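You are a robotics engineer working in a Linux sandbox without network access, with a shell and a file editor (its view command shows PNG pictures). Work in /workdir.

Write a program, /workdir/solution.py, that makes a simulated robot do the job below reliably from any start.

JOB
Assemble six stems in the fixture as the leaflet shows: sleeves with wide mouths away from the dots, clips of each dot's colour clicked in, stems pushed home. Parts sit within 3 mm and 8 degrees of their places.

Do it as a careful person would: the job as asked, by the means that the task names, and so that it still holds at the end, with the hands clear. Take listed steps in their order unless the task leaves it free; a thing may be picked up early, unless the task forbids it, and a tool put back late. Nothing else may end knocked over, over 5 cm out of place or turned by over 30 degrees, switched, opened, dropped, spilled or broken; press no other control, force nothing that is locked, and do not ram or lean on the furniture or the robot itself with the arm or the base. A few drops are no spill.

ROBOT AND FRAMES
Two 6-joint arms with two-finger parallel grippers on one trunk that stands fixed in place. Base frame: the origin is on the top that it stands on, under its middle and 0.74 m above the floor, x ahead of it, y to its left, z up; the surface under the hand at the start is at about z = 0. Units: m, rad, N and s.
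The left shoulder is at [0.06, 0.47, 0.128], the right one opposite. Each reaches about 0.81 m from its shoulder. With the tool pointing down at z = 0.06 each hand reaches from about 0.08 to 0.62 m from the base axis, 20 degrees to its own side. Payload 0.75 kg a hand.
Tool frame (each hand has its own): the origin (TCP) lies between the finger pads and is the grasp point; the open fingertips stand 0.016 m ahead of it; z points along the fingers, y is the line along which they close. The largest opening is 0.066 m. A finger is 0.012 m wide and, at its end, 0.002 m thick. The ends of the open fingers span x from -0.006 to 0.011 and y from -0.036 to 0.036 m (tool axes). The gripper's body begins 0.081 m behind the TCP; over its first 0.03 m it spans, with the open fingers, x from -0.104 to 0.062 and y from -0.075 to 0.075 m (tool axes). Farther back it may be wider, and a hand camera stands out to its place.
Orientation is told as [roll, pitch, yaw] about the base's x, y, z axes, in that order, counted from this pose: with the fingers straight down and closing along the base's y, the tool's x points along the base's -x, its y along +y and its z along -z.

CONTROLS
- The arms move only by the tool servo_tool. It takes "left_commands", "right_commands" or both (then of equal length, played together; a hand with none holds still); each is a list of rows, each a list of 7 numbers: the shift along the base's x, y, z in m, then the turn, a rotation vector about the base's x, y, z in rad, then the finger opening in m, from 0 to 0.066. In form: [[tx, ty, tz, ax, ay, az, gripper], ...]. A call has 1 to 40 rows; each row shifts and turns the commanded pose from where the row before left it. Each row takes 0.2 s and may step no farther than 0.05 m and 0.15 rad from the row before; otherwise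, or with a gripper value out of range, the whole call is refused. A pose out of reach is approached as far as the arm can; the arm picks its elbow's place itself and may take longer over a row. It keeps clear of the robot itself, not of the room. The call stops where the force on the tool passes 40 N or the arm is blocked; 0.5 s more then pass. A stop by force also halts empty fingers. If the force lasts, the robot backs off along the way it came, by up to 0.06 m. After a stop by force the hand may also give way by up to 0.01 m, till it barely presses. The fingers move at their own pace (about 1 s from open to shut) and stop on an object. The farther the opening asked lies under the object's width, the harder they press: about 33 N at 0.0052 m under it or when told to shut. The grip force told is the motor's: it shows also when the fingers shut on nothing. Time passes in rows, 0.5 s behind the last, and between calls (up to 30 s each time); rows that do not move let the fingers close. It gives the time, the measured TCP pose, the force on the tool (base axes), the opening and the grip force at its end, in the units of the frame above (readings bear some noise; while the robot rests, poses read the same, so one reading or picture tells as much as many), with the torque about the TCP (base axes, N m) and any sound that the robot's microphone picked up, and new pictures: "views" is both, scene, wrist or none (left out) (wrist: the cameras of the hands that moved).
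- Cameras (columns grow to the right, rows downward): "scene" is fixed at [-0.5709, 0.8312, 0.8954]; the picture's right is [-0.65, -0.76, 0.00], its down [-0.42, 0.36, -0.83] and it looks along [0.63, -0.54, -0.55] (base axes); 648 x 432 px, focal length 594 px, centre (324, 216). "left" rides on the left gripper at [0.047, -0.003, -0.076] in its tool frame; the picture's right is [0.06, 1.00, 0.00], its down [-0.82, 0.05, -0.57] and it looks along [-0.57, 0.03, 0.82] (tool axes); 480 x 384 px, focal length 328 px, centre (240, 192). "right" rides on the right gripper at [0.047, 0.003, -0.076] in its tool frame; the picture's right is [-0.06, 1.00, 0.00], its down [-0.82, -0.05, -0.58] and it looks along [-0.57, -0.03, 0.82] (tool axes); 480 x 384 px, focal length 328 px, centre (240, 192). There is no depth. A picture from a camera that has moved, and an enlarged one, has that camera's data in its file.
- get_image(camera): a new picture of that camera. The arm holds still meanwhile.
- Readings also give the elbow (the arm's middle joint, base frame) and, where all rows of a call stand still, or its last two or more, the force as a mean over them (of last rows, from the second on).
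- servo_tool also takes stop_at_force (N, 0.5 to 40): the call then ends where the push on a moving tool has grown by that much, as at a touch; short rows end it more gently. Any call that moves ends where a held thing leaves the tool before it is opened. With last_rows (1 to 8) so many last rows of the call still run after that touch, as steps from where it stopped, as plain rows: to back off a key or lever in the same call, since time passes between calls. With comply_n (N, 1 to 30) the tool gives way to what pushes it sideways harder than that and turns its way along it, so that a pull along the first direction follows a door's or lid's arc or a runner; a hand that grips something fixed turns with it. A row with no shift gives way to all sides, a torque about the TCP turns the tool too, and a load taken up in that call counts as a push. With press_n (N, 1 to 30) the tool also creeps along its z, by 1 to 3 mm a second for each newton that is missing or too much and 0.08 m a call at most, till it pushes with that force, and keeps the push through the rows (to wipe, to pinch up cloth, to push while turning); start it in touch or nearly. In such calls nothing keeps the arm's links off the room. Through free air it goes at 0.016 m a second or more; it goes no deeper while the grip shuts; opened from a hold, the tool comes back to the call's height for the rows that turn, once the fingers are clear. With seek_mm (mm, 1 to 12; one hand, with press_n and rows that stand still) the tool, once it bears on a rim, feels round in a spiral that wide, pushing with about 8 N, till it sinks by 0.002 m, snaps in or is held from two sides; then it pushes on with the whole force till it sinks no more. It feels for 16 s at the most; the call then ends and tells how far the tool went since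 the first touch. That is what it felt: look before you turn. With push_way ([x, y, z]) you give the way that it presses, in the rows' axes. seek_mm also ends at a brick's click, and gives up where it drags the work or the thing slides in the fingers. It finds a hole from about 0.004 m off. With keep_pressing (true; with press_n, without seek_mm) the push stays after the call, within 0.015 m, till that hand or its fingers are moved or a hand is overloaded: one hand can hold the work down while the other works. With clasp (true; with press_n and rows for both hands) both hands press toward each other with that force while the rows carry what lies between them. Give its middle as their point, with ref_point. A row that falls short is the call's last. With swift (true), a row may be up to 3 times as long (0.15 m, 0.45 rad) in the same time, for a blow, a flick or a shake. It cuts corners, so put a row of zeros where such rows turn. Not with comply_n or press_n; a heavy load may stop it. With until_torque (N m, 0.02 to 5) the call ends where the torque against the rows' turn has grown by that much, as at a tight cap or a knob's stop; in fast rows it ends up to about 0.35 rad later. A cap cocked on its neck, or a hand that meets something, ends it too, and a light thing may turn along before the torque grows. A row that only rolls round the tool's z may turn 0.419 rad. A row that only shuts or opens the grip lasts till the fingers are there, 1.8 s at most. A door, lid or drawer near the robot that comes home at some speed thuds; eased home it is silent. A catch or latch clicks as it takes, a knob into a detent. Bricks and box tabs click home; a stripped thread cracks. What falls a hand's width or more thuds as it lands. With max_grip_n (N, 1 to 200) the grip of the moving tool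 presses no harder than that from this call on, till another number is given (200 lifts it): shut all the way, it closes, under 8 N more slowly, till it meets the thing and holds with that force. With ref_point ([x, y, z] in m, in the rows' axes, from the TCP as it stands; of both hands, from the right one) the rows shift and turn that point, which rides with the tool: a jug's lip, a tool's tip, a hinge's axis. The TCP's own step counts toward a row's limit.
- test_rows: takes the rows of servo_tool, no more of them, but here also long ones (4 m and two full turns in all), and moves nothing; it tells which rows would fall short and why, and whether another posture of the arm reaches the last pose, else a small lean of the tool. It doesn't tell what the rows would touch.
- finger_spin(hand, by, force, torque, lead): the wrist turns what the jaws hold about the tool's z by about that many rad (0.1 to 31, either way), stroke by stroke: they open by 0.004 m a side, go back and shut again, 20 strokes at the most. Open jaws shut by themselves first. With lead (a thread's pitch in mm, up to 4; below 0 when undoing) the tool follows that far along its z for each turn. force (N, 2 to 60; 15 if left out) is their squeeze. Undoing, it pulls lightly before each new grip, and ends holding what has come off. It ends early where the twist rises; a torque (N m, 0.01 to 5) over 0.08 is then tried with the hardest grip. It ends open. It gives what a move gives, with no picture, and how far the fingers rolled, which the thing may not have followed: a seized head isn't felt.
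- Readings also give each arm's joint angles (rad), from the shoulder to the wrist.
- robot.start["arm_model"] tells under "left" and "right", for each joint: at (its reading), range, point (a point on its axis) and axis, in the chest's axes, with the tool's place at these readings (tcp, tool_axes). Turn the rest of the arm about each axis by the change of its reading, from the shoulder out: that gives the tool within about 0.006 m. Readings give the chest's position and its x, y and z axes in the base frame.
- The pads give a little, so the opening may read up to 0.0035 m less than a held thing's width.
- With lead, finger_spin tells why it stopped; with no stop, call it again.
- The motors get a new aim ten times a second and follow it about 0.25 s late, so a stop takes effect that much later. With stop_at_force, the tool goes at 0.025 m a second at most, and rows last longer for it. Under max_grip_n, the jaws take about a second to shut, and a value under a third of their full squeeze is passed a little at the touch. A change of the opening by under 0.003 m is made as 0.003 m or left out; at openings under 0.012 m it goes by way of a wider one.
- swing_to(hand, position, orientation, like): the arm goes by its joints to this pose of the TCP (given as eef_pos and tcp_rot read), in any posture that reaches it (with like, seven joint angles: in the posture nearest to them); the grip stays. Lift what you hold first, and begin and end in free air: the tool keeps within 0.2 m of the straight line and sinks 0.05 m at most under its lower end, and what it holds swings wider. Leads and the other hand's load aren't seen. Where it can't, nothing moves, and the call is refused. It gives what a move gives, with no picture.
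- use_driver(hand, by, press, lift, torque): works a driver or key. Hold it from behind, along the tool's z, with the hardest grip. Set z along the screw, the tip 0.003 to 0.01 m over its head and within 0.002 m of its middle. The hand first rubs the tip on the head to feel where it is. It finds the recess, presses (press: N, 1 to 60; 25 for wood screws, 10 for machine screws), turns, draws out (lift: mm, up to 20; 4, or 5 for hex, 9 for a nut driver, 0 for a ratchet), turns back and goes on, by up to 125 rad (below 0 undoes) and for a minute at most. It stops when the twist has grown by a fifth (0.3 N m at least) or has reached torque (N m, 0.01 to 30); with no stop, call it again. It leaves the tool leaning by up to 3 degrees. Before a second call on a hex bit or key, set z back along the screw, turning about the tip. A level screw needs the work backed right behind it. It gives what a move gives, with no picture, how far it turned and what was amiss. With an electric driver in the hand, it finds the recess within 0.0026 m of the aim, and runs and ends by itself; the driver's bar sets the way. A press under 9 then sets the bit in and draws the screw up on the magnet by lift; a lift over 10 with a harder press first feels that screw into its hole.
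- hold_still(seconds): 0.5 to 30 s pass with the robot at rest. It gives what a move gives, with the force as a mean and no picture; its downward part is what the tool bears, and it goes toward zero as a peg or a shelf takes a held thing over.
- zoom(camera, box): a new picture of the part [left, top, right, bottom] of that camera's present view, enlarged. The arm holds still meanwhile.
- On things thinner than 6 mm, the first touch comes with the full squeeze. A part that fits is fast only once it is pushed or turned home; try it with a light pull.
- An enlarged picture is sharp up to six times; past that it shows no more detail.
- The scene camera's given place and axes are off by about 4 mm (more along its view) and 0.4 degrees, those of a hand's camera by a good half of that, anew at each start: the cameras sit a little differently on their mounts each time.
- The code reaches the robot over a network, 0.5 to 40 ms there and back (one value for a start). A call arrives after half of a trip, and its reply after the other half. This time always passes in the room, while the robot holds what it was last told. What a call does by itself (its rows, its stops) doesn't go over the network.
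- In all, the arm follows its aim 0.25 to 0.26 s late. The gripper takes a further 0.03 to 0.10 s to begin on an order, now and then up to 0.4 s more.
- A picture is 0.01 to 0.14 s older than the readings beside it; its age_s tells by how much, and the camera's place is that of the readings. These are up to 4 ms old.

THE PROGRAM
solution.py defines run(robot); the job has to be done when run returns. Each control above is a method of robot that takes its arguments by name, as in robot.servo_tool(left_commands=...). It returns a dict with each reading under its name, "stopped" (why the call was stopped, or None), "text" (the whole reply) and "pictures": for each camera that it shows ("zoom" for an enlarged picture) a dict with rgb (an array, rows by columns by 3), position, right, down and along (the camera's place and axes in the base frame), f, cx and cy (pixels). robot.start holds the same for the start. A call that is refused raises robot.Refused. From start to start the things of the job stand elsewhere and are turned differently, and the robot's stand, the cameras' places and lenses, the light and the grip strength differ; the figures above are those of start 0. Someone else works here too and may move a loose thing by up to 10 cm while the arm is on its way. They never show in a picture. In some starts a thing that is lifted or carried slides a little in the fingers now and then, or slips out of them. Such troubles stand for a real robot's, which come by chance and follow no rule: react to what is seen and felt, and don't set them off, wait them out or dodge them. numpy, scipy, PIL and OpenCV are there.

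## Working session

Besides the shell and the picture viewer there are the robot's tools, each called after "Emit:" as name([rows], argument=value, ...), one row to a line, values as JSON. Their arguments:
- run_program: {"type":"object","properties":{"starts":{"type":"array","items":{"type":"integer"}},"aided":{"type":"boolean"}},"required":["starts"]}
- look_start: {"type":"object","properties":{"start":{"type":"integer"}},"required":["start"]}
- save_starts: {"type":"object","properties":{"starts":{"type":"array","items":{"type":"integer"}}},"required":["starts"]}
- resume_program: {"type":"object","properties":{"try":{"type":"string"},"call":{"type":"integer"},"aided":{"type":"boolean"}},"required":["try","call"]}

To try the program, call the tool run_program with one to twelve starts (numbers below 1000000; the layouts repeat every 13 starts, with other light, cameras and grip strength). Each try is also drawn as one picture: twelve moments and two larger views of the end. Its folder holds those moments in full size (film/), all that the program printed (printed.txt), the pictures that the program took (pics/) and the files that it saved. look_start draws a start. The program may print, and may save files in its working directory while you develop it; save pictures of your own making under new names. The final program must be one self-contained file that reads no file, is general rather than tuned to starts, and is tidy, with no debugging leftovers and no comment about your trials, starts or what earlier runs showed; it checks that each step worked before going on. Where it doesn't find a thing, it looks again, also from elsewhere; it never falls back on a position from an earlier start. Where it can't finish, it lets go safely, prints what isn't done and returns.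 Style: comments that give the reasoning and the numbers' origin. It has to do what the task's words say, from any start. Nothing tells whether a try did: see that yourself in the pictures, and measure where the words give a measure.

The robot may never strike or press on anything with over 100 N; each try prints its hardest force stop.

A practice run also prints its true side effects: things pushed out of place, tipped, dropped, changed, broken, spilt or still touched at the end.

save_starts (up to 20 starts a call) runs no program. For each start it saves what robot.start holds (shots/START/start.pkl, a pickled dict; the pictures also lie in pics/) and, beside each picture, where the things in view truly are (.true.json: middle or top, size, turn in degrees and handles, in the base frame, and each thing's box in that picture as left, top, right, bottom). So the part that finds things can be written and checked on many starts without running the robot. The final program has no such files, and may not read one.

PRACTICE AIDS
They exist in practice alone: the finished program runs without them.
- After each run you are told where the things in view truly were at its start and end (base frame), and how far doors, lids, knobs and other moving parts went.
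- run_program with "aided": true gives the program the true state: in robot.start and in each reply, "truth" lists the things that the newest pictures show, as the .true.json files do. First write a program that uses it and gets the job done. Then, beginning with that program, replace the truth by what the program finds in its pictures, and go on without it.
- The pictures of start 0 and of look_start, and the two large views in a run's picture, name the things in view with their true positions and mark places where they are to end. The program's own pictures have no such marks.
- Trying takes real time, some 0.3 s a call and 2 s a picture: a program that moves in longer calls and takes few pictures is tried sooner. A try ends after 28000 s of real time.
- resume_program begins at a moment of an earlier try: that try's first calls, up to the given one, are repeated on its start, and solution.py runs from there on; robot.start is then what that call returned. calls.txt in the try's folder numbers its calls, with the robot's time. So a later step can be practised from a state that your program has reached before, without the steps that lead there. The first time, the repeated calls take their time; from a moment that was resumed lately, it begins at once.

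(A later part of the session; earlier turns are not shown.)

View /workdir/tmp/s519b.png

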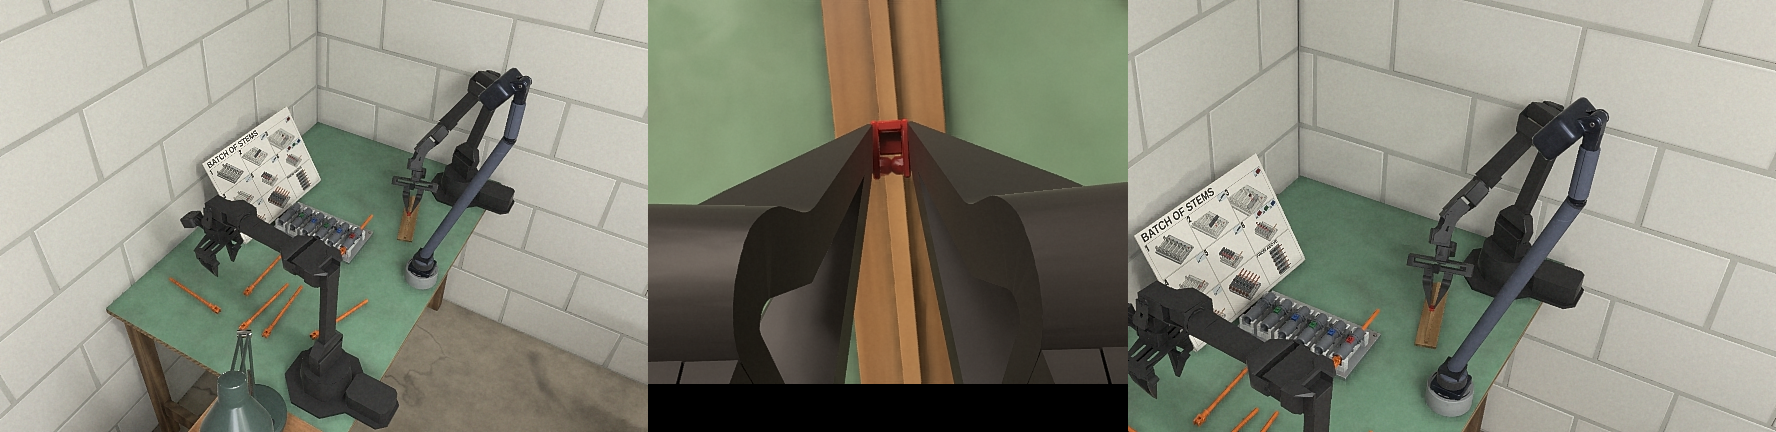

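Emit:
resume_program(try="089_start519", call=566)

```text
start 519: the program ran to its end; ended at 878 s after 3 calls; force stops 0; side effects: sb clip5 is still touched; picture: runs/093_start519/film.png
truly, at the start (base frame, m): large grey sleeve middle [0.16, 0.09, 0.013], turned 22.0 degrees; thick orange stem middle [0.232, 0.296, 0.006], turned -92.0 degrees; large grey sleeve middle [0.21, -0.442, 0.013], turned -69.0 degrees; thick orange stem middle [0.286, 0.333, 0.006], turned -87.0 degrees; large grey sleeve middle [0.442, -0.167, 0.013], turned 39.0 degrees; thick orange stem middle [0.131, 0.272, 0.006], turned -109.0 degrees; large grey sleeve middle [0.382, -0.389, 0.013], turned 80.0 degrees; thick orange stem middle [0.342, 0.347, 0.006], turned -94.0 degrees; large grey sleeve middle [0.515, -0.35, 0.013], turned 2.0 degrees; thick orange stem middle [0.419, 0.236, 0.006], turned -90.0 degrees; large grey sleeve middle [0.479, -0.439, 0.013], turned -148.0 degrees; thick orange stem middle [0.55, 0.423, 0.006], turned -7.0 degrees; cordless inspection lamp middle [0.101, 0.739, 0.238], turned -145.0 degrees; clip board middle [0.146, -0.231, 0.008], turned -73.0 degrees
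truly, at the end (base frame, m): large grey sleeve middle [0.245, 0.001, 0.043], turned -90.0 degrees; thick orange stem middle [0.246, -0.031, 0.04], turned -90.0 degrees; large grey sleeve middle [0.485, 0.001, 0.043], turned -90.0 degrees; thick orange stem middle [0.286, 0.333, 0.006], turned -87.0 degrees; large grey sleeve middle [0.293, 0.002, 0.043], turned -90.0 degrees; thick orange stem middle [0.131, 0.272, 0.006], turned -109.0 degrees; large grey sleeve middle [0.437, 0.002, 0.043], turned -90.0 degrees; thick orange stem middle [0.342, 0.347, 0.006], turned -94.0 degrees; large grey sleeve middle [0.342, 0.002, 0.043], turned -90.0 degrees; thick orange stem middle [0.419, 0.236, 0.006], turned -90.0 degrees; large grey sleeve middle [0.389, 0.002, 0.043], turned -90.0 degrees; thick orange stem middle [0.55, 0.423, 0.006], turned -7.0 degrees; red clip middle [0.131, -0.201, 0.092], turned -75.0 degrees; clip board middle [0.146, -0.231, 0.008], turned -73.0 degrees; cordless inspection lamp middle [0.101, 0.739, 0.238], turned -145.0 degrees
None [0.1365, -0.2111, 0.0869] [-0.2, 0.3, -4.8] 0.0103 13.6

stopped in row 3 (right hand): the arm was blocked (upper arm on something outside); the commanded pose is now the measured one [0.1365, -0.2105, 0.1004] [-2.7, -0.8, 0.9] 0.0103 13.3

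None [0.1351, -0.2128, 0.1072] [7.9, 12.1, -10.9] 0.0103 13.1
```

```bash
cd /workdir && sed -n 991,1140p tmp/final_b.py; cat > solution.py <<'E'
def run(robot):
    def show(r):
        print(r["stopped"], r["right_eef_pos"], r["right_force"], r["right_elbow"], r["right_joint angles"])
    for i in range(9):
        show(robot.servo_tool(right_commands=[[0, 0, 0.006, 0, 0, 0, 0]] + [[0] * 7] * 2, views="none"))
    robot.zoom(camera="scene", box=[430, 40, 580, 190])
    print(robot.start.get("arm_model", {}).get("right"))
E
```

```text
# ----------------------------------------------------------------------------- planning

CRUISE = 90.0       # fingertips in transit: 30 mm over the filled fixture, for load and sag
DROOP = 0.2         # a stem can tip in the fingers by 11 degrees, which is 30 mm at its far end
OWN_SIDE = 590.0    # the table's half width; a wall or other furniture stands beyond
FAR_SIDE = 320.0    # the other arm waits beyond this

# The outside of the hand is a cross: the fingers' rail, a bracket ahead and the camera behind.
BODY = np.array([(x, y, z) for x in (-30, 25) for y in (-75, -38, 0, 38, 75) for z in (-90, -115)]
                + [(x, y, z) for x, z in ((-108, -105), (-108, -150), (-70, -105), (58, -97)) for y in (-24, 24)]
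                + [(x, y, z) for x in (-30, 30) for y in (-35, 35) for z in (-180, -235)], float)


class Kind(namedtuple("Kind", "name shape length width rests opening gripped depth spots ends pitches spare_spots slants")):
    """The size is that of a part's patch of colour, `rests` are the poses in which it can lie on
    a floor (upright first), `gripped` is what the fingers read on it. They take it at one of the
    `spots` along it, their lowest corner `depth` under its axis, at one of the `pitches`. Just
    to move it, any of the `spare_spots` and `slants` (roll and skew, either way) will do."""

    @property
    def small(self):
        return self.length < 30

    def fits(self, width):
        return abs(width - self.gripped) < 2


# The hand's pose is in the part's `frame`. Only a square grasp serves for fitting.
Grasp = namedtuple("Grasp", "cost hand opening square")
NO_GRASP = Grasp(np.inf, None, None, False)


def rests(*poses):
    return [shift(z=height) @ turn(z=yaw * DEG) @ turn(roll * DEG, pitch * DEG) for height, roll, pitch, yaw in poses]


# A sleeve is taken between its lugs. It can also lie on a lug, or on its pocket.
SLEEVE = Kind("sleeve", sleeve_shape(), 96, 20,
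              rests((SLEEVE_AXIS, 0, 0, 0), (SLEEVE_AXIS, 180, 0, 0),
                    *((z, s * roll, 0, 0) for z, roll in ((13.2, 42), (17, 90), (13.2, 138)) for s in (-1, 1))),
              42, 28.1, 6.0, (1.6,), (0, 180), (0, -8, 8, -16, 16, -23, 23, -30, 30), (1.6, -34, 41),
              ((0, 0), (10, 0), (18, 0), (36, 0), (45, 0), (0, 25), (10, 25)))
# A clip is taken as low as the pocket's rails allow. It can lie on any of its sides.
CLIPS = {colour: Kind(colour + " clip", clip_shape(colour), 16, 10,
                      rests((CLIP_MIDDLE, 0, 0, 0), (4, 180, 0, 0), (5.4, 90, 0, 0), (5.4, -90, 0, 0),
                            (8.5, 0, -90, 0), (8.5, 0, 90, 0)),
                      24, 10.3, 2.0, (0,), (0, 180), SLEEVE.pitches, (0,), ((0, 0), (10, 0), (20, 0), (0, 90)))
         for colour in ("red", "green", "blue")}
# A stem is taken behind its middle, leaning back, so that the camera sees the tip ahead.
STEM = Kind("stem", stem_shape(), 210, 7, rests((STEM_AXIS, 0, 0, 0)),
            26, 8.0, 4.0, (-50, -30, -12), (0,), (-12, -18, -9, -6, -24), (-12, -55, 35, 85), ((0, 0), (10, 0), (20, 0)))

# The normals of the flats that the pads line up with. A clip has six; the long parts are eight-sided.
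SIDES = np.vstack([np.eye(3), -np.eye(3)])
FLATS = np.vstack([SIDES, np.array(list(product([0], (-1, 1), (-1, 1)))) / np.sqrt(2)])


class Part:
    """A part rests on a level floor at this height, or, if that is None, is perched anyhow."""

    def __init__(self, kind, place, floor=None, score=1.0):
        self.kind, self.floor, self.score = kind, floor, score
        self.handled, self.looks = False, 0
        self.put(place)

    def put(self, place):
        self.rest = max(self.kind.rests, key=lambda rest: round(rest[2, :3] @ place[2, :3], 6))
        self.ground = level(place @ inv(self.rest), self.floor)
        self.pose = place if self.floor is None else self.ground @ self.rest
        # Grasps are planned in a level frame at its middle, but follow a long perched part's slant.
        self.frame = pose(self.ground[:3, :3], self.pose[:3, 3])
        if self.floor is None and not self.small and place[2, 2] > np.cos(35 * DEG):
            self.rest, self.frame, self.ground = self.kind.rests[0], place, place @ inv(self.kind.rests[0])

    @property
    def upright(self):
        return self.rest is self.kind.rests[0]

    @property
    def shape(self):
        return ROD if self.kind is STEM and self.floor is None else self.kind.shape

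    @property
    def small(self):
        return self.kind.small

    @property
    def block(self):
        half = np.array([self.kind.length / 2 + 3, 0.7 * self.kind.width, 0.65 * self.kind.width])
        return self.pose, -half, half


def fingers(opening):
    """Points on the outside of the fingers, in the hand's frame."""
    outline = ((-5, 1.8, 0), (5, 1.8, 0), (-9, 4, -12), (7, 7, -12), (10, 13, -25), (14, 21, -44), (-23, 5, -50))
    return np.array([(x, s * (opening / 2 + y), z) for x, y, z in outline for s in (-1, 1)])


def clearance(points, blocks):
    """How far each point is from the nearest of these blocks: (pose, low corner, high corner)."""
    gaps = [np.full(len(points), np.inf)]
    for place, low, high in blocks:
        p = apply(inv(place), points)
        gaps.append(np.maximum(low - p, p - high).max(1))
    return np.min(gaps, 0)


def underside(arm, droop):
    """Points under the arm's load in the hand's frame, were it to hang down from the pads at this slope."""
    if not arm.load:
        return []
    kind, pads = arm.load.kind, inv(arm.held)[0, 3]
    return [apply(arm.held, [(x, side * 0.7 * kind.width, -0.6 * kind.width - droop * abs(x - pads))
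                             for x in np.linspace(-0.53, 0.53, 7) * kind.length for side in (-1, 1)])]


def raised(hand, z):
    """The hand drawn back along its fingers up to this height."""
    return hand @ shift(z=max(z - hand[2, 3], 0) / hand[2, 2])


def grasp_pose(spot, end, pitch, depth, roll=0):
    """The hand in the part's frame. The fingertips are 10 mm wide, so a corner dips with
    pitch; they are set so that the slanting pads stay centred on the spot."""
    slant = np.sin(pitch * DEG)
    return (shift(spot) @ turn(x=roll * DEG) @ turn(z=end * DEG)
            @ hand_pose(-(2 + 1.5 * depth) * slant, 0, 5 * abs(slant) - depth, 0, pitch * DEG))


def pinched(kind, held):
    """Where a part ends up in the hand's frame once the pads have closed on it."""
    flat = max(SIDES if kind.small else FLATS, key=lambda normal: normal @ held[1, :3])
    axis = np.cross(flat, held[1, :3])
    spot = shift(inv(held)[0, 3])
    held = held @ spot @ turn(*axis * np.arcsin(norm(axis)) / (norm(axis) + 1e-9))
    return shift(y=-held[1, 3]) @ held @ inv(spot)


def landing(kind, held):
    """The most upright rest in which a part held like this can be laid down with level
    jaws (off slanting ones it rolls), and with the hand's body off the table."""
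    def merit(rest):
        hand = rest @ inv(held)
        return rest[2, 2] - 10 * max(abs(hand[2, 1]) - 0.3, 0) - max(10 - apply(hand, BODY)[:, 2].min(), 0) / 5
    return max(kind.rests, key=merit)


def makeshifts(kind):
    """Grasps that will do to move a part: anywhere along it, slanting, or shallow."""
    grasps = []
```

Emit:
resume_program(try="089_start519", call=566)

```text
start 519: the program ran to its end; ended at 885 s after 10 calls; force stops 0; side effects: sb clip5 is still touched; picture: runs/094_start519/film.png
truly, at the start (base frame, m): large grey sleeve middle [0.16, 0.09, 0.013], turned 22.0 degrees; thick orange stem middle [0.232, 0.296, 0.006], turned -92.0 degrees; large grey sleeve middle [0.21, -0.442, 0.013], turned -69.0 degrees; thick orange stem middle [0.286, 0.333, 0.006], turned -87.0 degrees; large grey sleeve middle [0.442, -0.167, 0.013], turned 39.0 degrees; thick orange stem middle [0.131, 0.272, 0.006], turned -109.0 degrees; large grey sleeve middle [0.382, -0.389, 0.013], turned 80.0 degrees; thick orange stem middle [0.342, 0.347, 0.006], turned -94.0 degrees; large grey sleeve middle [0.515, -0.35, 0.013], turned 2.0 degrees; thick orange stem middle [0.419, 0.236, 0.006], turned -90.0 degrees; large grey sleeve middle [0.479, -0.439, 0.013], turned -148.0 degrees; thick orange stem middle [0.55, 0.423, 0.006], turned -7.0 degrees; cordless inspection lamp middle [0.101, 0.739, 0.238], turned -145.0 degrees; clip board middle [0.146, -0.231, 0.008], turned -73.0 degrees
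truly, at the end (base frame, m): large grey sleeve middle [0.245, 0.001, 0.043], turned -90.0 degrees; thick orange stem middle [0.246, -0.031, 0.04], turned -90.0 degrees; large grey sleeve middle [0.485, 0.001, 0.043], turned -90.0 degrees; thick orange stem middle [0.286, 0.333, 0.006], turned -87.0 degrees; large grey sleeve middle [0.293, 0.002, 0.043], turned -90.0 degrees; thick orange stem middle [0.131, 0.272, 0.006], turned -109.0 degrees; large grey sleeve middle [0.437, 0.002, 0.043], turned -90.0 degrees; thick orange stem middle [0.342, 0.347, 0.006], turned -94.0 degrees; large grey sleeve middle [0.342, 0.002, 0.043], turned -90.0 degrees; thick orange stem middle [0.419, 0.236, 0.006], turned -90.0 degrees; large grey sleeve middle [0.389, 0.002, 0.043], turned -90.0 degrees; thick orange stem middle [0.55, 0.423, 0.006], turned -7.0 degrees; red clip middle [0.131, -0.201, 0.089], turned -76.0 degrees; clip board middle [0.146, -0.231, 0.008], turned -73.0 degrees; cordless inspection lamp middle [0.101, 0.739, 0.238], turned -145.0 degrees
None [0.1371, -0.2096, 0.0737] [1.0, 2.0, -3.3] [0.041, -0.4991, 0.4321] [0.979, -0.309, 0.0, 2.543, 0.675, 0.707, 1.726]
None [0.1371, -0.2101, 0.0783] [-0.3, 0.3, -4.7] [0.0389, -0.502, 0.431] [0.979, -0.321, 0.0, 2.534, 0.656, 0.728, 1.751]
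None [0.1364, -0.2104, 0.0845] [0.3, 1.4, -5.7] [0.0361, -0.5059, 0.4311] [0.979, -0.339, 0.0, 2.524, 0.641, 0.75, 1.773]
None [0.1369, -0.2108, 0.0902] [-0.5, 0.2, -4.1] [0.0328, -0.5101, 0.4301] [0.979, -0.354, 0.0, 2.513, 0.623, 0.77, 1.798]
None [0.1374, -0.2102, 0.0963] [0.3, 0.4, -4.7] [0.0311, -0.5131, 0.4292] [0.977, -0.367, 0.0, 2.499, 0.607, 0.791, 1.822]
None [0.1373, -0.2101, 0.0993] [2.1, 3.6, -7.7] [0.0311, -0.5131, 0.4292] [0.977, -0.367, 0.0, 2.484, 0.592, 0.813, 1.843]
None [0.1374, -0.21, 0.1017] [6.2, 8.3, -10.0] [0.0311, -0.5131, 0.4292] [0.977, -0.367, 0.0, 2.471, 0.581, 0.833, 1.861]
stopped in row 3 (right hand): the arm was blocked (upper arm on something outside); the commanded pose is now the measured one [0.1367, -0.2125, 0.1018] [-2.3, -1.1, -1.3] [0.0311, -0.5131, 0.4292] [0.979, -0.367, 0.0, 2.466, 0.562, 0.85, 1.892]
None [0.1354, -0.2126, 0.1047] [1.8, 1.0, -4.8] [0.0311, -0.5131, 0.4292] [0.979, -0.367, 0.0, 2.456, 0.557, 0.874, 1.897]
{'at': [0.02094, -0.22462, 0.0, 1.64986, -0.0014, 1.7359, 0.02042], 'range': [[-3.05433, 3.05433], [-1.81514, 1.22173], [0.0, 0.0], [0.03491, 3.10669], [-3.05433, 3.05433], [-1.8326, 2.19911], [-3.05433, 3.05433]], 'point': [[0.06, -0.47, -0.048], [0.06, -0.47, 0.0], [0.06, -0.47, 0.0], [0.0512, -0.4702, 0.3058], [0.2491, -0.466, 0.3348], [0.348, -0.4639, 0.3493], [0.346, -0.4641, 0.2445]], 'axis': [[0.0, 0.0, 1.0], [-0.021, 0.9998, 0.0], [0.0, 0.0, 0.0], [-0.021, 0.9998, 0.0], [0.9892, 0.0208, 0.145], [-0.0208, 0.9998, -0.0013], [-0.0196, -0.0017, -0.9998]], 'slides': [False, False, False, False, False, False, False], 'tcp': [0.3442, -0.4643, 0.1496], 'tool_axes': [[-0.9998, 0.0005, 0.0188], [0.0005, 1.0, -0.0018], [-0.0188, -0.0017, -0.9998]]}
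```

```bash
cd /workdir && cp tmp/final_b.py solution.py; sed -n 1140,1400p tmp/final_b.py; cp runs/094_start519/pics/*zoom.png tmp/z.png
```

```text
    grasps = []
    slants = {(a * roll, b * skew) for roll, skew in kind.slants for a, b in product((-1, 1), repeat=2)}
    for spot, end, pitch, (roll, skew), loss in product(kind.spare_spots, (0, 180), (0, -15, 15, -30, 28, -45),
                                                        sorted(slants), (0, 0.1, 0.2, 0.3, 0.37)):
        # Slanting pads lever a clip about more readily than a long part.
        cost = abs(spot) / 25 + abs(pitch) / 12 + abs(roll) / (3 if kind.small else 6) + abs(skew) / 8 + 20 * loss
        # Rolled, the lower finger is in the way of going deep, the more so the wider they open.
        grasps.append(Grasp(cost, grasp_pose(spot, end + skew, pitch, kind.depth - loss * kind.width, roll),
                            (kind.gripped + 8 if roll else kind.opening) + min(abs(skew) / 3, 9), False))
    return grasps


def lug_grasps(part):
    """Far behind an arm's swing a sleeve is reached only with the hand nearly level, and then no
    finger gets under it. But the pair of lugs on its near side can be pinched lengthwise."""
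    lugs = apply(inv(part.frame) @ part.pose, [(19.25, side * 14.5, 0) for side in (-1, 1)])
    return [Grasp(2 - pitch / 8 + abs(skew) / 3, hand_pose(x, y, z - 2, (skew - np.sign(y) * 90) * DEG, pitch * DEG), 24, False)
            for (x, y, z), pitch, skew in product(lugs, (-42, -48, -54, -58), (0, -12, 12))
            if part.kind is SLEEVE and abs(y) > 9 and z > -1]


def rightings(part):
    """Grasps after which a tumbled part can be laid down more upright than it is."""
    if part.small:
        # The hand's body lets it pitch from -52 to 38 degrees: just a quarter turn. The
        # clip's closed sides are a better hold than its ends.
        hands = [turn(z=end * DEG) @ hand_pose(pitch=pitch * DEG) @ shift(z=-1.2)
                 for end in range(0, 360, 90) for pitch in (-52, 38)]
        grasps = [Grasp(2 * abs(hand[:3, 1] @ part.rest[:3, 0]), hand, 28, False) for hand in hands]
    else:
        # From 33 degrees the pads turn a sleeve on to its next flat.
        grasps = [Grasp(abs(pitch) / 12, grasp_pose(1.6, end, pitch, 2, roll), 36, False)
                  for end in (0, 180) for pitch in (0, -15, 15) for roll in (-33, 33)]
    return [grasp for grasp in grasps
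            if landing(part.kind, pinched(part.kind, inv(part.frame @ grasp.hand) @ part.pose))[2, 2] > part.rest[2, 2] + 0.1]


class Planner:
    """Chooses grasps, viewpoints and routes that the arms can reach without touching anything."""

    def __init__(self, arms):
        self.arms = arms
        # Upright cylinders in the base frame (centre, radius, top): the mast, which leans back,
        # and the arms' feet, with the margin that the controls keep round them, and turrets.
        self.columns = [((x, 0), radius, top)
                        for x, radius, top in ((-10, 50, 65), (-10, 34, 135), (-25, 30, 250), (-70, 50, 2000))]
        self.columns += [(arm.pivots[0, :2], radius, top) for arm in arms for radius, top in ((116, 76), (55, 170))]
        self.room = []                      # blocks: the leaflet and the wall
        self.bench, self.rack = [], []      # the fixture and the clips' rack, where the fingers work
        self.loose = []                     # parts seen lying about

    def distances(self, arm, points, bench=True):
        """How far each of these points in the world is from the nearest fixed thing."""
        p, outwards = apply(inv(arm.base), points), points[:, 1] * np.sign(arm.pivots[0, 1])
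        blocks = self.room + (self.bench + self.rack if bench else [])
        gaps = [OWN_SIDE - outwards, FAR_SIDE + outwards, clearance(points, blocks)]
        gaps += [np.maximum(np.hypot(*(p[:, :2] - centre).T) - radius, p[:, 2] - top) for centre, radius, top in self.columns]
        return np.min(gaps, 0)

    def neighbours(self, part):
        return self.bench + self.rack + [other.block for other in self.loose if other is not part]

    def strain(self, arm, hand, q, load=(), working=False):
        """A cost for one pose: 0 if easy, growing near obstacles and the ends of the joints'
        ranges, infinite if unsafe. `load` holds points of a carried part in the hand's frame."""
        if q is None or not SWING[0] < q[0] < SWING[1] or not 0.5 < q[2] < 2.8 or abs(q[5]) > 2.93 or arm.cramped(q):
            return np.inf
        body, tips = apply(hand, BODY), apply(hand, np.vstack([fingers(44), *load]))
        room = min(self.distances(arm, body).min(), body[:, 2].min() - 4,
                   clearance(body, [part.block for part in self.loose]).min(),
                   self.distances(arm, tips, not working).min(),
                   (self.distances(arm, arm.forearm(q)) - GIRTH).min())
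        if room < 6:
            return np.inf
        return (max(0, 25 - room) / 5 + 60 * max(0, q[0] - SWING[1] + 0.06) + 35 * max(0, 1.0 - q[2]) ** 2
                + 5 * max(0, abs(q[5]) - 2.6))

    def cost(self, arm, hands, working=True):
        """The worst strain among these poses. What has failed before had better be done otherwise."""
        worst = 0.0
        for hand in hands:
            failures = sum(near(hand, bad, spread(40, 40, 100, 5, 5, 15)) for bad in arm.bad_poses)
            worst = max(worst, self.strain(arm, hand, arm.joints_for(hand), working=working) + 3 * failures)
            if worst == np.inf:
                break
        return worst

    def easiest(self, arm, hands):
        """The first of these poses that is easy, else the least hard."""
        return min(hands, key=lambda hand: max(self.cost(arm, [hand]), 3))

    def above(self, arm, hand):
        """Where the approach to this pose begins. That is at cruising height, but lower
        where the arm would be at full stretch or would lean back against the wall."""
        heights = [z for z in (55, 72, CRUISE) if z > hand[2, 3] + 28] or [max(hand[2, 3], CRUISE)]
        costs = [self.cost(arm, [raised(hand, z)], False) + (CRUISE - z) / 12 for z in heights]
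        return raised(hand, heights[np.argmin(costs)])

    def way_out(self, arm):
        """Above the hand; an arm at full stretch has to draw in a little to get there."""
        over = self.above(arm, arm.hand)
        inward = (apply(arm.base, arm.pivots[0]) - over[:3, 3]) * (1, 1, 0)
        return over if arm.joints_for(over) is not None else shift(*inward / 20) @ over

    def approach(self, arm, hand):
        """The cost of coming down to this pose."""
        if self.cost(arm, [hand]) == np.inf:
            return np.inf
        over = self.above(arm, hand)
        return self.cost(arm, [hand, over]) + (CRUISE - over[2, 3]) / 12

    def holds(self, kind, places):
        """For each arm, the square grasps with which it can hold a part at all these places and
        see its front end (25 of the 30 degrees in view), each with what it costs more than its best."""
        holds = {}
        for arm in self.arms:
            grasps = []
            for spot, end, pitch in product(kind.spots, kind.ends, kind.pitches):
                hand = grasp_pose(spot, end, pitch, kind.depth)
                tip = apply(inv(hand @ arm.mount), (kind.length / 2 * np.cos(end * DEG), 0, 0))
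                if tip[1] < tip[2] * np.tan(25 * DEG):
                    cost = (abs(pitch - kind.pitches[0]) + abs(spot - kind.spots[0])) / 8
                    grasps.append(Grasp(cost + self.cost(arm, [place @ hand for place in places]), hand, kind.opening, True))
            least = min(grasp.cost for grasp in grasps)
            holds[arm] = [grasp._replace(cost=grasp.cost - least) for grasp in grasps if grasp.cost < np.inf]
        return holds

    def grasp(self, part, grasps, limit=np.inf):
        """The best of these grasps (listed by arm) for a part as it lies, and its arm."""
        best, chosen = NO_GRASP, None
        for grasp, arm in sorted(((grasp, arm) for arm in grasps for grasp in grasps[arm]), key=lambda pair: pair[0].cost):
            if grasp.cost >= min(best.cost, limit):
                break
            hand = part.frame @ grasp.hand
            if part.floor is None:
                # A perched part has to be taken anyhow, but if possible not where the fingers would shut on a post.
                jaws = np.vstack([fingers(opening) for opening in np.linspace(part.kind.gripped, grasp.opening, 5)])
                cost = grasp.cost + 10 * (clearance(apply(hand, jaws), [(np.eye(4), *box) for box in FIXTURE.boxes]).min() < 0)
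            else:
                # The fingers come down wide open, so that the camera sees past them, until 30 mm short.
                stages = (grasp.opening, 0), (grasp.opening, 12), (66, 30)
                tips = apply(hand, np.vstack([fingers(opening) - (0, 0, back) for opening, back in stages]))
                free = tips[:, 2].min() > part.floor - 1 and clearance(tips, self.neighbours(part)).min() > 1.8
                cost = grasp.cost if free else np.inf
            if cost < min(best.cost, limit):
                cost += self.approach(arm, hand)
            if cost < min(best.cost, limit):
                best, chosen = grasp._replace(cost=cost), arm
        return best, chosen

    def useful_grasp(self, part, holds, limit):
        """One of the holds for an upright part, else a grasp that rights it."""
        if part.upright and part.shape is not ROD:
            return self.grasp(part, holds, limit)
        return self.grasp(part, dict.fromkeys(self.arms, rightings(part) if part.floor is not None else []), limit + 3)

    def handy_spot(self, arm, holds):
        """The arm's load as it would lie in the nearest free place where it can be put down and
        (unless `holds` is None) taken up again with ease. None if there is none."""
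        kind = arm.load.kind
        rest = landing(kind, arm.held)
        here = level(arm.hand @ arm.held @ inv(rest), 0)
        outline = list(product(np.linspace(-0.55, 0.55, 12) * kind.length, (-kind.width, 0, kind.width), [0]))
        moves = product(range(-420, 421, 35), range(-420, 421, 35), range(-150, 181, 30))
        for x, y, yaw in sorted(moves, key=lambda move: np.hypot(move[0], move[1]) + abs(move[2])):
            part = Part(kind, shift(x, y) @ here @ turn(z=yaw * DEG) @ rest, 0)
            points, hand = apply(part.frame, outline), part.pose @ inv(arm.held)
            if (min(self.distances(arm, points).min(), clearance(points, self.neighbours(part)).min()) > 20
                    and clearance(apply(hand, fingers(kind.opening)), self.neighbours(part)).min() > 5
                    and apply(inv(arm.base), points)[:, 0].min() > 0 and self.approach(arm, hand) < 6
                    and (holds is None or self.useful_grasp(part, holds, 3)[1])):
                return part
        return None

    def viewpoint(self, arm, point, distance, yaws=range(0, 360, 30)):
        """A hand pose from which the camera looks at this point, as steeply as may be, or None."""
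        best = (np.inf, None)
        for pitch in (15, 0, -15):
            for yaw in yaws:
                hand = hand_pose(0, 0, 0, yaw * DEG, pitch * DEG)
                hand = shift(*(point - apply(hand @ arm.mount, (0, 0, distance)))) @ hand
                q = arm.joints_for(hand)
                cost = self.strain(arm, hand, q)
                if cost < np.inf:
                    best = min(best, (cost + (15 - pitch) / 10 + norm(q - arm.q) / 2, hand), key=lambda item: item[0])
        return best[1]

    def route(self, arm, goal):
        """Hand poses that lead to a goal in free air: up if need be, then straight across if that is
        free, else by way of one pose, either higher still or in the open in front of the arm's base."""
        start, load = arm.hand, underside(arm, 0)
        if start[2, 3] < 50 or self.strain(arm, start, arm.q, load) == np.inf:
            start = self.way_out(arm)

        def berth(hand):
            return clearance(apply(hand, np.vstack([BODY, fingers(66), *load])), self.room).min()

        def free(a, b, hanging, margin, leeway=0):
            return all(q is not None and (self.strain(arm, hand, q, hanging) < np.inf and berth(hand) > margin
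                                          or norm(gap(hand, goal)[:3]) < 1 or norm(gap(hand, a)[:3]) < leeway)
                       for hand, q in arm.along(a, b))

        inward = -np.sign(arm.pivots[0, 1])
        vias = [arm.base @ shift(*arm.pivots[0, :2]) @ turn(z=inward * swing * DEG) @ hand_pose(radius, 0, z, yaw * DEG)
                for swing, radius, z, yaw in product((15, 35, 55, 70), (260, 340, 420), (CRUISE, 180), range(-150, 151, 50))]
        vias += [shift(z=30) @ start] if arm.load else []
        vias.sort(key=lambda via: sum(norm(d[:3]) + 60 * norm(d[3:]) for d in (gap(start, via), gap(via, goal))))
        # Where it can be had, a load gets room to tip, and the leaflet, which slides at a touch, a wide
        # berth. Out of a tight spot the first 100 mm can't be free, but they lead towards the open.
        wide = min(35, berth(start), berth(goal)) - 5
        for hanging, margin, leeway in ((underside(arm, DROOP), wide, 0), (load, wide, 0), (load, 0, 0), (load, 0, 100)):
            if free(start, goal, hanging, margin):
                return [start, goal]
            for via in vias:
                if (self.strain(arm, via, arm.joints_for(via), hanging) < np.inf
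                        and free(start, via, hanging, margin, leeway) and free(via, goal, hanging, margin)):
                    return [start, via, goal]
        raise Mishap(f"the {arm.side} arm finds no free way")


# ----------------------------------------------------------------------------- the job

UP = np.array([0, 0, 1.0])
EXACT = np.zeros(6)
HOME = 32.7         # a stem's middle along its sleeve when its collar meets the wide mouth
BORE_PLAY = 2.5     # the bore is this much wider than the stem all round, so the stem lies low
CLIP_SEAT = 12.2    # a clip's middle over the sleeve's axis once it has clicked in,
CLIP_PROUD = 1.2    # and how much higher it lies on the catches before that
TILT = 6 * DEG      # lifts a sleeve's narrow end 10 mm over its wide one, clear of the posts
TRIES = 12          # at each step
SEARCHES = 8        # of the whole table, in all


def read_dots(picture, fixture):
    """By bay, the colours of the dots that show if the fixture has this pose in the camera."""
    disc = np.array([(x, y, 0) for x in (-4, 0, 4) for y in (-4, 0, 4)])
    return {number: colour for number, colour in product(range(6), CLIPS)
            if picture.share(colour, apply(fixture, disc + (bay_x(number), DOT_Y, PLATE))) > 0.85}


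def fork_upright(picture, stem):
    """Whether both prongs' ends show, and the slot between them, for this pose in the camera."""
    ends = [picture.share("orange", apply(stem, [(-106.8, side * y, z) for y in (4.3, 5.1, 5.9) for z in (-3, -1.5, 0)]))
            for side in (-1, 1)]
    slot = picture.share("orange", apply(stem, [(-108, y, z) for y in (-1, 0, 1) for z in (-4.5, -3.5)]))
    return min(ends) - slot > 0.25


def centred(picture, camera, rod):
    """A rod's pose slid along it just so far that a whole stem overhangs no end that is in sight."""
    def bare(x):
        across = apply(inv(camera) @ rod, [(x, y, 0) for y in (-3, 0, 3)])
        return picture.share("table", across) + picture.share("grey", across) > 0.9

    beyond = np.array([x for x in range(-175, 176, 5) if bare(x)])
    return rod @ shift(min(range(-70, 71, 10), key=lambda x: np.sum(np.abs(beyond - x) < 105) + abs(x) / 10))


class Bay:
    def __init__(self, number):
        self.number, self.x = number, bay_x(number)
```

View /workdir/tmp/z.png

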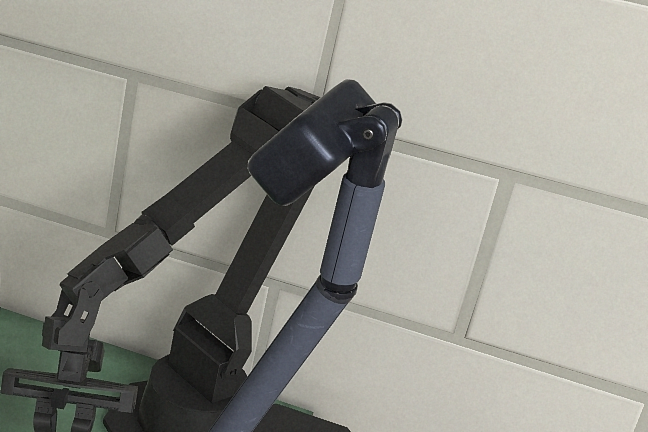

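```bash
cd /workdir && sed -n 680,855p tmp/final_b.py
```

```text
    def _note(self, reply):
        side = self.side
        q = np.array(reply[side + "_joint angles"])[JOINTS]
        # What the model can't explain fades over about half a radian of joint travel.
        keep = np.ones(26)
        keep[LOCAL] = np.exp(-norm(q - self.q) / 0.6)
        self.state = self.state * keep
        self.doubt = self.doubt * np.outer(keep, keep) + np.diag((1 - keep ** 2) * DOUBT ** 2)
        self.q = q
        R = Rotation.from_euler("xyz", reply[side + "_tcp_rot"]).as_matrix() @ DOWN
        # The pose is read more finely than the joints, so the difference is carried along.
        self.finer = gap(self._chain(q)[0], pose(R, np.array(reply[side + "_eef_pos"]) * 1000))
        self.width = reply[side + "_gripper_width"] * 1000
        self.force = self.base[:3, :3] @ reply[side + "_force"]

    def _chain(self, q):
        """The tool's pose in the base frame for these joint angles, and its Jacobian."""
        R, p, axes, pivots = np.eye(3), np.zeros(3), [], []
        for axis, pivot, angle in zip(self.axes, self.pivots, q - self.home_q):
            axes.append(R @ axis)
            pivots.append(R @ pivot + p)
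            R = R @ cv2.Rodrigues(axis * angle)[0]
            p = pivots[-1] - R @ pivot
        tool = pose(R, p) @ self.home
        return tool, np.vstack([np.cross(axes, tool[:3, 3] - pivots).T, np.transpose(axes)])

    def _true(self, q, state):
        """The hand's pose in the world when the joints read q."""
        bent = q + state[OFFSETS]
        bent[1:3] -= state[SAG] * self._chain(q)[1][2, 1:3] / 600      # by the weight's lever
        tool = nudge(self._chain(bent)[0], self.finer)
        return nudge(untwist(state[STAND]) @ self.base @ tool @ FINGERTIPS @ untwist(state[WRIST]), state[LOCAL])

    @property
    def hand(self):
        return self._true(self.q, self.state)

    @property
    def camera(self):
        return self.hand @ self.mount

    def forearm(self, q):
        """Points along it in the world, from the elbow (60 mm ahead of the shoulder and 300 mm
        above it when that joint reads 0) to the wrist."""
        swing = pose(None, self.pivots[1]) @ turn(z=q[0] * self.axes[0, 2])
        elbow = apply(swing @ turn(y=q[1]), (60, 0, 300))
        wrist = apply(self._chain(q)[0] @ FINGERTIPS, self.wrist)
        return apply(self.base, np.linspace(elbow, wrist, len(GIRTH)))

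    def cramped(self, q):
        """Whether the controls would stop short of this posture. They keep the roots of the
        fingers about 105 mm from the front of the arm's own turret."""
        turret = apply(shift(*self.pivots[0, :2]) @ turn(z=q[0] * self.axes[0, 2]), (39, 0, 76))
        roots = apply(self._chain(q)[0] @ FINGERTIPS, [(-4, -39, -75), (-4, 39, -75)])
        return np.linalg.norm(roots - turret, axis=1).min() < 108

    def anchor(self, base, loose):
        """Move the world's origin: the robot's base frame lies at this pose in it, this surely."""
        self.base = base
        self.doubt[STAND, STAND] += np.diag(loose ** 2)

    def joints_for(self, hand, q=None):
        """The joint readings that put the hand at this pose, or None. The search starts at q,
        or else with the elbow up and the wrist's last joint in mid range."""
        if q is None:
            here = apply(inv(self.base) @ hand, self.wrist) - self.pivots[1]
            q = np.array([np.arctan2(here[1], here[0]) * self.axes[0, 2], 0.3, 1.5, 0, 1.35, 0])
            if not SWING[0] - 0.15 < q[0] < SWING[1] + 0.15:
                return None
            q[5] = twist(inv(self._true(q, self.state)) @ hand)[5] * np.sign(self.axes[5] @ self.home[:3, 2])
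        for _ in range(25):
            error = gap(inv(self.base) @ self._true(q, self.state) @ inv(FINGERTIPS), inv(self.base) @ hand @ inv(FINGERTIPS))
            if norm(error[:3]) < 0.03 and norm(error[3:]) < 2e-4:
                q = np.r_[q[:5], np.angle(np.exp(1j * q[5]))]
                return q if (q > self.limits[:, 0]).all() and (q < self.limits[:, 1]).all() else None
            step = np.linalg.solve(self._chain(q + self.state[OFFSETS])[1], error)
            q = q + step / max(1, np.abs(step).max() / 0.4)
            if q[2] < 0.1:      # the elbow is straight: out of reach
                return None
        return None

    # ---- looking

    def picture(self, point=None):
        """The camera's whole view, or enlarged about a point as if that were 100 mm away."""
        if point is None:
            picture = Picture(self.robot.get_image(camera=self.side)["pictures"][self.side])
        else:
            point = apply(inv(self.camera), point)
            half = self.lens.size / 2 / np.clip(point[2] / 100, 1.1, 5)
            middle = np.clip(self.lens.project(point), half, self.lens.size - half)
            box = [int(round(edge)) for edge in (*(middle - half), *(middle + half))]
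            picture = Picture(self.robot.zoom(camera=self.side, box=box)["pictures"]["zoom"])
        for polygon in finger_shadows(self.width):
            picture.cover(apply(inv(self.mount), polygon))
        return picture

    def find_mount(self):
        """The camera sits a little differently each time; the open fingers show how."""
        picture = self.lens = Picture(self.robot.get_image(camera=self.side)["pictures"][self.side])
        match = Match(picture, finger_shape(self.width), inv(MOUNTS[self.side]),
                      np.diag(spread(2.5, 2, 3, 0.3, 0.3, 0.3) ** 2))
        if match.score > 0.6:
            self.mount = inv(match.pose)
        return match.score > 0.6

    def sight(self, picture, shape, guess, loose, blockers=(), rest=np.eye(4)):
        """Match a thing near the guess (a pose in the world; `loose` is its spread), from
        which it stands off by `rest`. The difference is shared between the thing and the
        filter, by how unsure each is."""
        def seen(x):
            return inv(self._true(self.q, self.state + x[:26]) @ self.mount) @ guess @ untwist(x[26:]) @ rest
        expected = seen(np.zeros(32))
        slopes = np.array([twist(inv(expected) @ seen(d)) for d in np.eye(32) * 1e-4]).T / 1e-4
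        doubt = block_diag(self.doubt, np.diag(loose ** 2))
        joint = slopes @ doubt @ slopes.T + np.diag(spread(0.1, 0.1, 0.1, 0.03, 0.03, 0.03) ** 2)
        view = inv(self.camera)
        match = Match(picture, shape, expected, joint, [(s, view @ T) for s, T in blockers])
        gain, x = doubt @ slopes.T @ np.linalg.inv(joint), np.zeros(32)
        for _ in range(3):
            x = gain @ (twist(inv(seen(x)) @ match.pose) + slopes @ x)
        shrink = match.information @ np.linalg.inv(np.eye(6) + joint @ match.information)
        return Sighting(guess @ untwist(x[26:]) @ rest, match.pose, match.score * (match.seen >= 25), match.whole,
                        max(match.merit, 0), self.state + x[:26], (doubt - doubt @ slopes.T @ shrink @ slopes @ doubt)[:26, :26])

    def believe(self, sighting):
        """The thing's pose in the world, or None. If it is there, the filter learns from it."""
        if sighting.score < ENOUGH:
            return None
        self.state, self.doubt = sighting.state, sighting.doubt
        self.base, self.state[STAND] = untwist(self.state[STAND]) @ self.base, 0
        return sighting.pose

    def locate(self, picture, shape, guesses, loose, blockers=()):
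        return self.believe(max((self.sight(picture, shape, guess, loose, blockers) for guess in guesses), key=lambda s: s.merit))

    def locate_held(self, picture, shape, guess, loose, slides):
        """The same for a thing between the fingers; poses are in the hand's frame. It pivots about
        the pads. It is taken to have slid down or tipped `slides` times as far if that fits clearly better."""
        lever = np.eye(6)
        lever[:3, 3:] = np.cross(inv(guess)[:3, 3] * (1, 0, 0), np.eye(3)).T
        matches = {s: Match(picture, shape, inv(self.mount) @ guess, lever @ np.diag((loose * (1, 1, s, 1, s, 1)) ** 2) @ lever.T)
                   for s in {1, slides}}
        match = matches[slides if matches[slides].merit > 1.1 * matches[1].merit else 1]
        return self.mount @ match.pose if match.score >= ENOUGH - 0.05 and match.seen >= 20 else None

    def follow_tip(self, picture):
        """A stem may have tipped in the fingers, which shows at its far end alone. So raise its
        model about the pads until the top of the tip leaves the stem's colour, which at this
        grazing angle pales to that of wood."""
        pads = shift(inv(self.held)[0, 3])
        for pitch in np.arange(15, -20, -0.2) * DEG:
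            held = self.held @ pads @ turn(y=pitch) @ inv(pads)
            top = apply(inv(self.mount) @ held, [(106.5, y, 4.3) for y in (-2, 0, 2)])
            if picture.share("orange", top) + picture.share("wood", top) == 0:
                return held
        return self.held

    def lifted(self, place, rise):
        """This pose moved along the camera's line of sight until it lies so much higher."""
        ray = self.camera[:3, 3] - place[:3, 3]
        return shift(*ray * rise / ray[2]) @ place

    def aimed(self, hand, point):
        """This pose slid sideways until the point shows just short of the fingertips, in the
        part of the picture that the fingers leave free (5 to 25 degrees off the hand's z)."""
        eye, ray = apply(hand, self.mount[:3, 3]), hand[:3, :3] @ (-np.tan(17 * DEG), 0, 1)
        return shift(*(point - eye - ray * (point[2] - eye[2]) / ray[2])) @ hand

    # ---- moving

    def along(self, start, goal):
        """Hand poses and joints about every 40 mm or 0.25 rad of the way that `go` takes."""
        q0, q1 = self.joints_for(start), self.joints_for(goal)
        if q0 is None or q1 is None:
```

```bash
cd /workdir && grep -n "GIRTH\|OWN_SIDE\|SWING =\|self.wrist =\|FINGERTIPS =\|def hand_pose" -A1 tmp/final_b.py | cut -c1-170; sed -n 640,679p tmp/final_b.py; grep -n "self.room" tmp/final_b.py; grep -n "def hand_pose" -A6 tmp/final_b.py; grep -n "def P\|def fmt\|def show" -A6 dev/hooks.py | head -30; grep -c "" dev/hooks.py; grep -h "blocked" runs/0*/log.txt | cut -c1-250 | sort | uniq | head -30
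```

```text
607:FINGERTIPS = shift(3.8, 0, 16)
608-MOUNTS = {      # the cameras in the hand's frame, from the robot's description
--
612:GIRTH = np.array([94, 50, 44, 38, 32, 26])      # radii round the forearm, from the elbow's housing on
613:SWING = (-1.13, 1.33)           # rad; beyond these test_rows says that the arm would meet the body
614-
--
636:def hand_pose(x=0.0, y=0.0, z=0.0, yaw=0.0, pitch=0.0, roll=0.0):
637-    """Fingers down, the camera looking along `yaw`; a positive pitch tips its view down."""
--
662:        self.wrist = apply(inv(self.home @ FINGERTIPS), self.pivots[4])     # in the hand's frame
663-        self.mount = MOUNTS[side]
--
728:        return apply(self.base, np.linspace(elbow, wrist, len(GIRTH)))
729-
--
995:OWN_SIDE = 590.0    # the table's half width; a wall or other furniture stands beyond
996-FAR_SIDE = 320.0    # the other arm waits beyond this
--
1195:        gaps = [OWN_SIDE - outwards, FAR_SIDE + outwards, clearance(points, blocks)]
1196-        gaps += [np.maximum(np.hypot(*(p[:, :2] - centre).T) - radius, p[:, 2] - top) for centre, radius, top in self.columns]
--
1211:                   (self.distances(arm, arm.forearm(q)) - GIRTH).min())
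1212-        if room < 6:

def split(step, pace):
    """A twist as rows of at most `pace` mm; none if it is next to nothing."""
    count = int(np.ceil(max(norm(step[:3]) / pace, norm(step[3:]) / 0.1) - 1e-3))
    return [step / max(count, 1)] * count


def dead_bands(J):
    """For the posture with this Jacobian. Friction grows with the weight's lever: 220 mm from
    the shoulder it is two thirds of that at 470 mm."""
    return SLACK * min(1, 1 / 3 + abs(J[2, 1]) / 700)


class Arm:
    def __init__(self, robot, side):
        self.robot, self.side = robot, side
        model, chest = robot.start["arm_model"][side], np.array(robot.start["chest position"])
        self.axes = np.array([np.array(model["axis"][j]) / norm(model["axis"][j]) for j in JOINTS])
        self.pivots = (np.array(model["point"])[JOINTS] + chest) * 1000
        self.limits = np.vstack([np.add(SWING, (-0.03, 0.03)), np.array(model["range"])[JOINTS[1:]]])
        self.home_q = np.array(model["at"])[JOINTS]
        self.home = axes_pose(model["tool_axes"], (np.array(model["tcp"]) + chest) * 1000)
        self.wrist = apply(inv(self.home @ FINGERTIPS), self.pivots[4])     # in the hand's frame
        self.mount = MOUNTS[side]
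        self.lens = None                    # any whole picture of this camera
        self.base = np.eye(4)               # the robot's base frame in the world
        self.state, self.doubt = np.zeros(26), np.diag(DOUBT ** 2)
        self.opening = 66.0                 # as last ordered
        self.q = self.home_q
        self.lead = np.zeros(6)             # how far each joint's aim is ahead of the joint
        self.load = None                    # the part between the fingers,
        self.held = self.grasp = None       # its pose in the hand's frame, how it was taken,
        self.troubles = 0                   # and the mishaps since
        self.sounds = ""
        self.balked = False                 # whether the last move was cut short by the robot's body
        self.bad_poses = []                 # of the hand, where something went wrong
        self._note(robot.start)
        self.origin = self.hand             # where the last move began

    # ---- where the hand is
1187:        self.room = []                      # blocks: the leaflet and the wall
1194:        blocks = self.room + (self.bench + self.rack if bench else [])
1335:            return clearance(apply(hand, np.vstack([BODY, fingers(66), *load])), self.room).min()
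636:def hand_pose(x=0.0, y=0.0, z=0.0, yaw=0.0, pitch=0.0, roll=0.0):
637-    """Fingers down, the camera looking along `yaw`; a positive pitch tips its view down."""
638-    return shift(x, y, z) @ turn(z=yaw) @ turn(y=pitch) @ turn(x=roll) @ pose(DOWN)
639-
640-
641-def split(step, pace):
642-    """A twist as rows of at most `pace` mm; none if it is next to nothing."""
10:def fmt(T):
11-    e = Rotation.from_matrix(T[:3, :3]).as_euler('xyz') / DEG
12-    return f"({T[0,3]:.1f},{T[1,3]:.1f},{T[2,3]:.1f}|{e[0]:.1f},{e[1]:.1f},{e[2]:.1f})"
13-def fmh(T): return fmt(T @ pose(DOWN))
14-class Spy:
15-    def __init__(s, r): pickle.dump({a: b for a, b in r.start.items() if a != 'pictures'}, open('start.pkl', 'wb')); s.r = r; s.start = r.start; s.Refused = r.Refused
16-    def __getattr__(s, n):
146
[380 540s]   r 28 [-324.7 -318.1    4.5] g66  -> [ 173.6 -327.4  118.4] F [-1.7, -3.1, -1.8] w66.0 {'stopped': 'stopped in row 28 (right hand): the arm was blocked (upper arm on something outside); the commanded pose is now the measured one', 'the ri
[383 543s]   r 2 [-11.5  -6.7  -9.8] g66  -> [ 169.5 -329.8  109. ] F [-2.2, -2.5, -2.2] w66.0 {'stopped': 'stopped in row 2 (right hand): the arm was blocked (upper arm on something outside); the commanded pose is now the measured one', 'the right u
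[386 546s]   r 2 [-7.6 -4.6 -0.4] g66  -> [ 166.1 -335.3  101.1] F [2.7, -0.9, -4.5] w66.0 {'stopped': 'stopped in row 2 (right hand): the arm was blocked (upper arm on something outside); the commanded pose is now the measured one', 'the right upper
[389 549s]   r 2 [-9.4  1.5 -9. ] g66  -> [ 166.7 -334.9  102.3] F [-1.2, 0.2, -0.4] w66.0 {'stopped': 'stopped in row 2 (right hand): the arm was blocked (upper arm on something outside); the commanded pose is now the measured one', 'the right upper
[393 552s]   r 3 [-15.   19.7 -52.1] g66  -> [ 162.4 -328.    77.4] F [0.7, 0.1, -3.1] w66.0 {'stopped': 'stopped in row 3 (right hand): the arm was blocked; the commanded pose is now the measured one', 'the right upper arm leant on something, up to 
[396 556s]   r 2 [-11.    5.8  -7.2] g66  -> [ 170.4 -338.4  107.5] F [-1.0, -1.1, -0.8] w66.0 {'stopped': 'stopped in row 2 (right hand): the arm was blocked (upper arm on something outside); the commanded pose is now the measured one', 'the right u
[576 864s]   r 5 [  8.6 -31.1  51. ] g0  -> [ 140.8 -214.7   98.5] F [0.9, 3.2, 1.0] w10.0 {'stopped': 'stopped in row 5 (right hand): the arm was blocked (upper arm on something outside); the commanded pose is now the measured one', 'the right upper
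[579 866s]   r 1 [ 1.4 -4.1  7.6] g0  -> [ 133.7 -224.3   96. ] F [-3.3, -3.6, -0.4] w10.0 {'stopped': 'stopped in row 1 (right hand): the arm was blocked (upper arm on something outside); the commanded pose is now the measured one', 'the right upper
```

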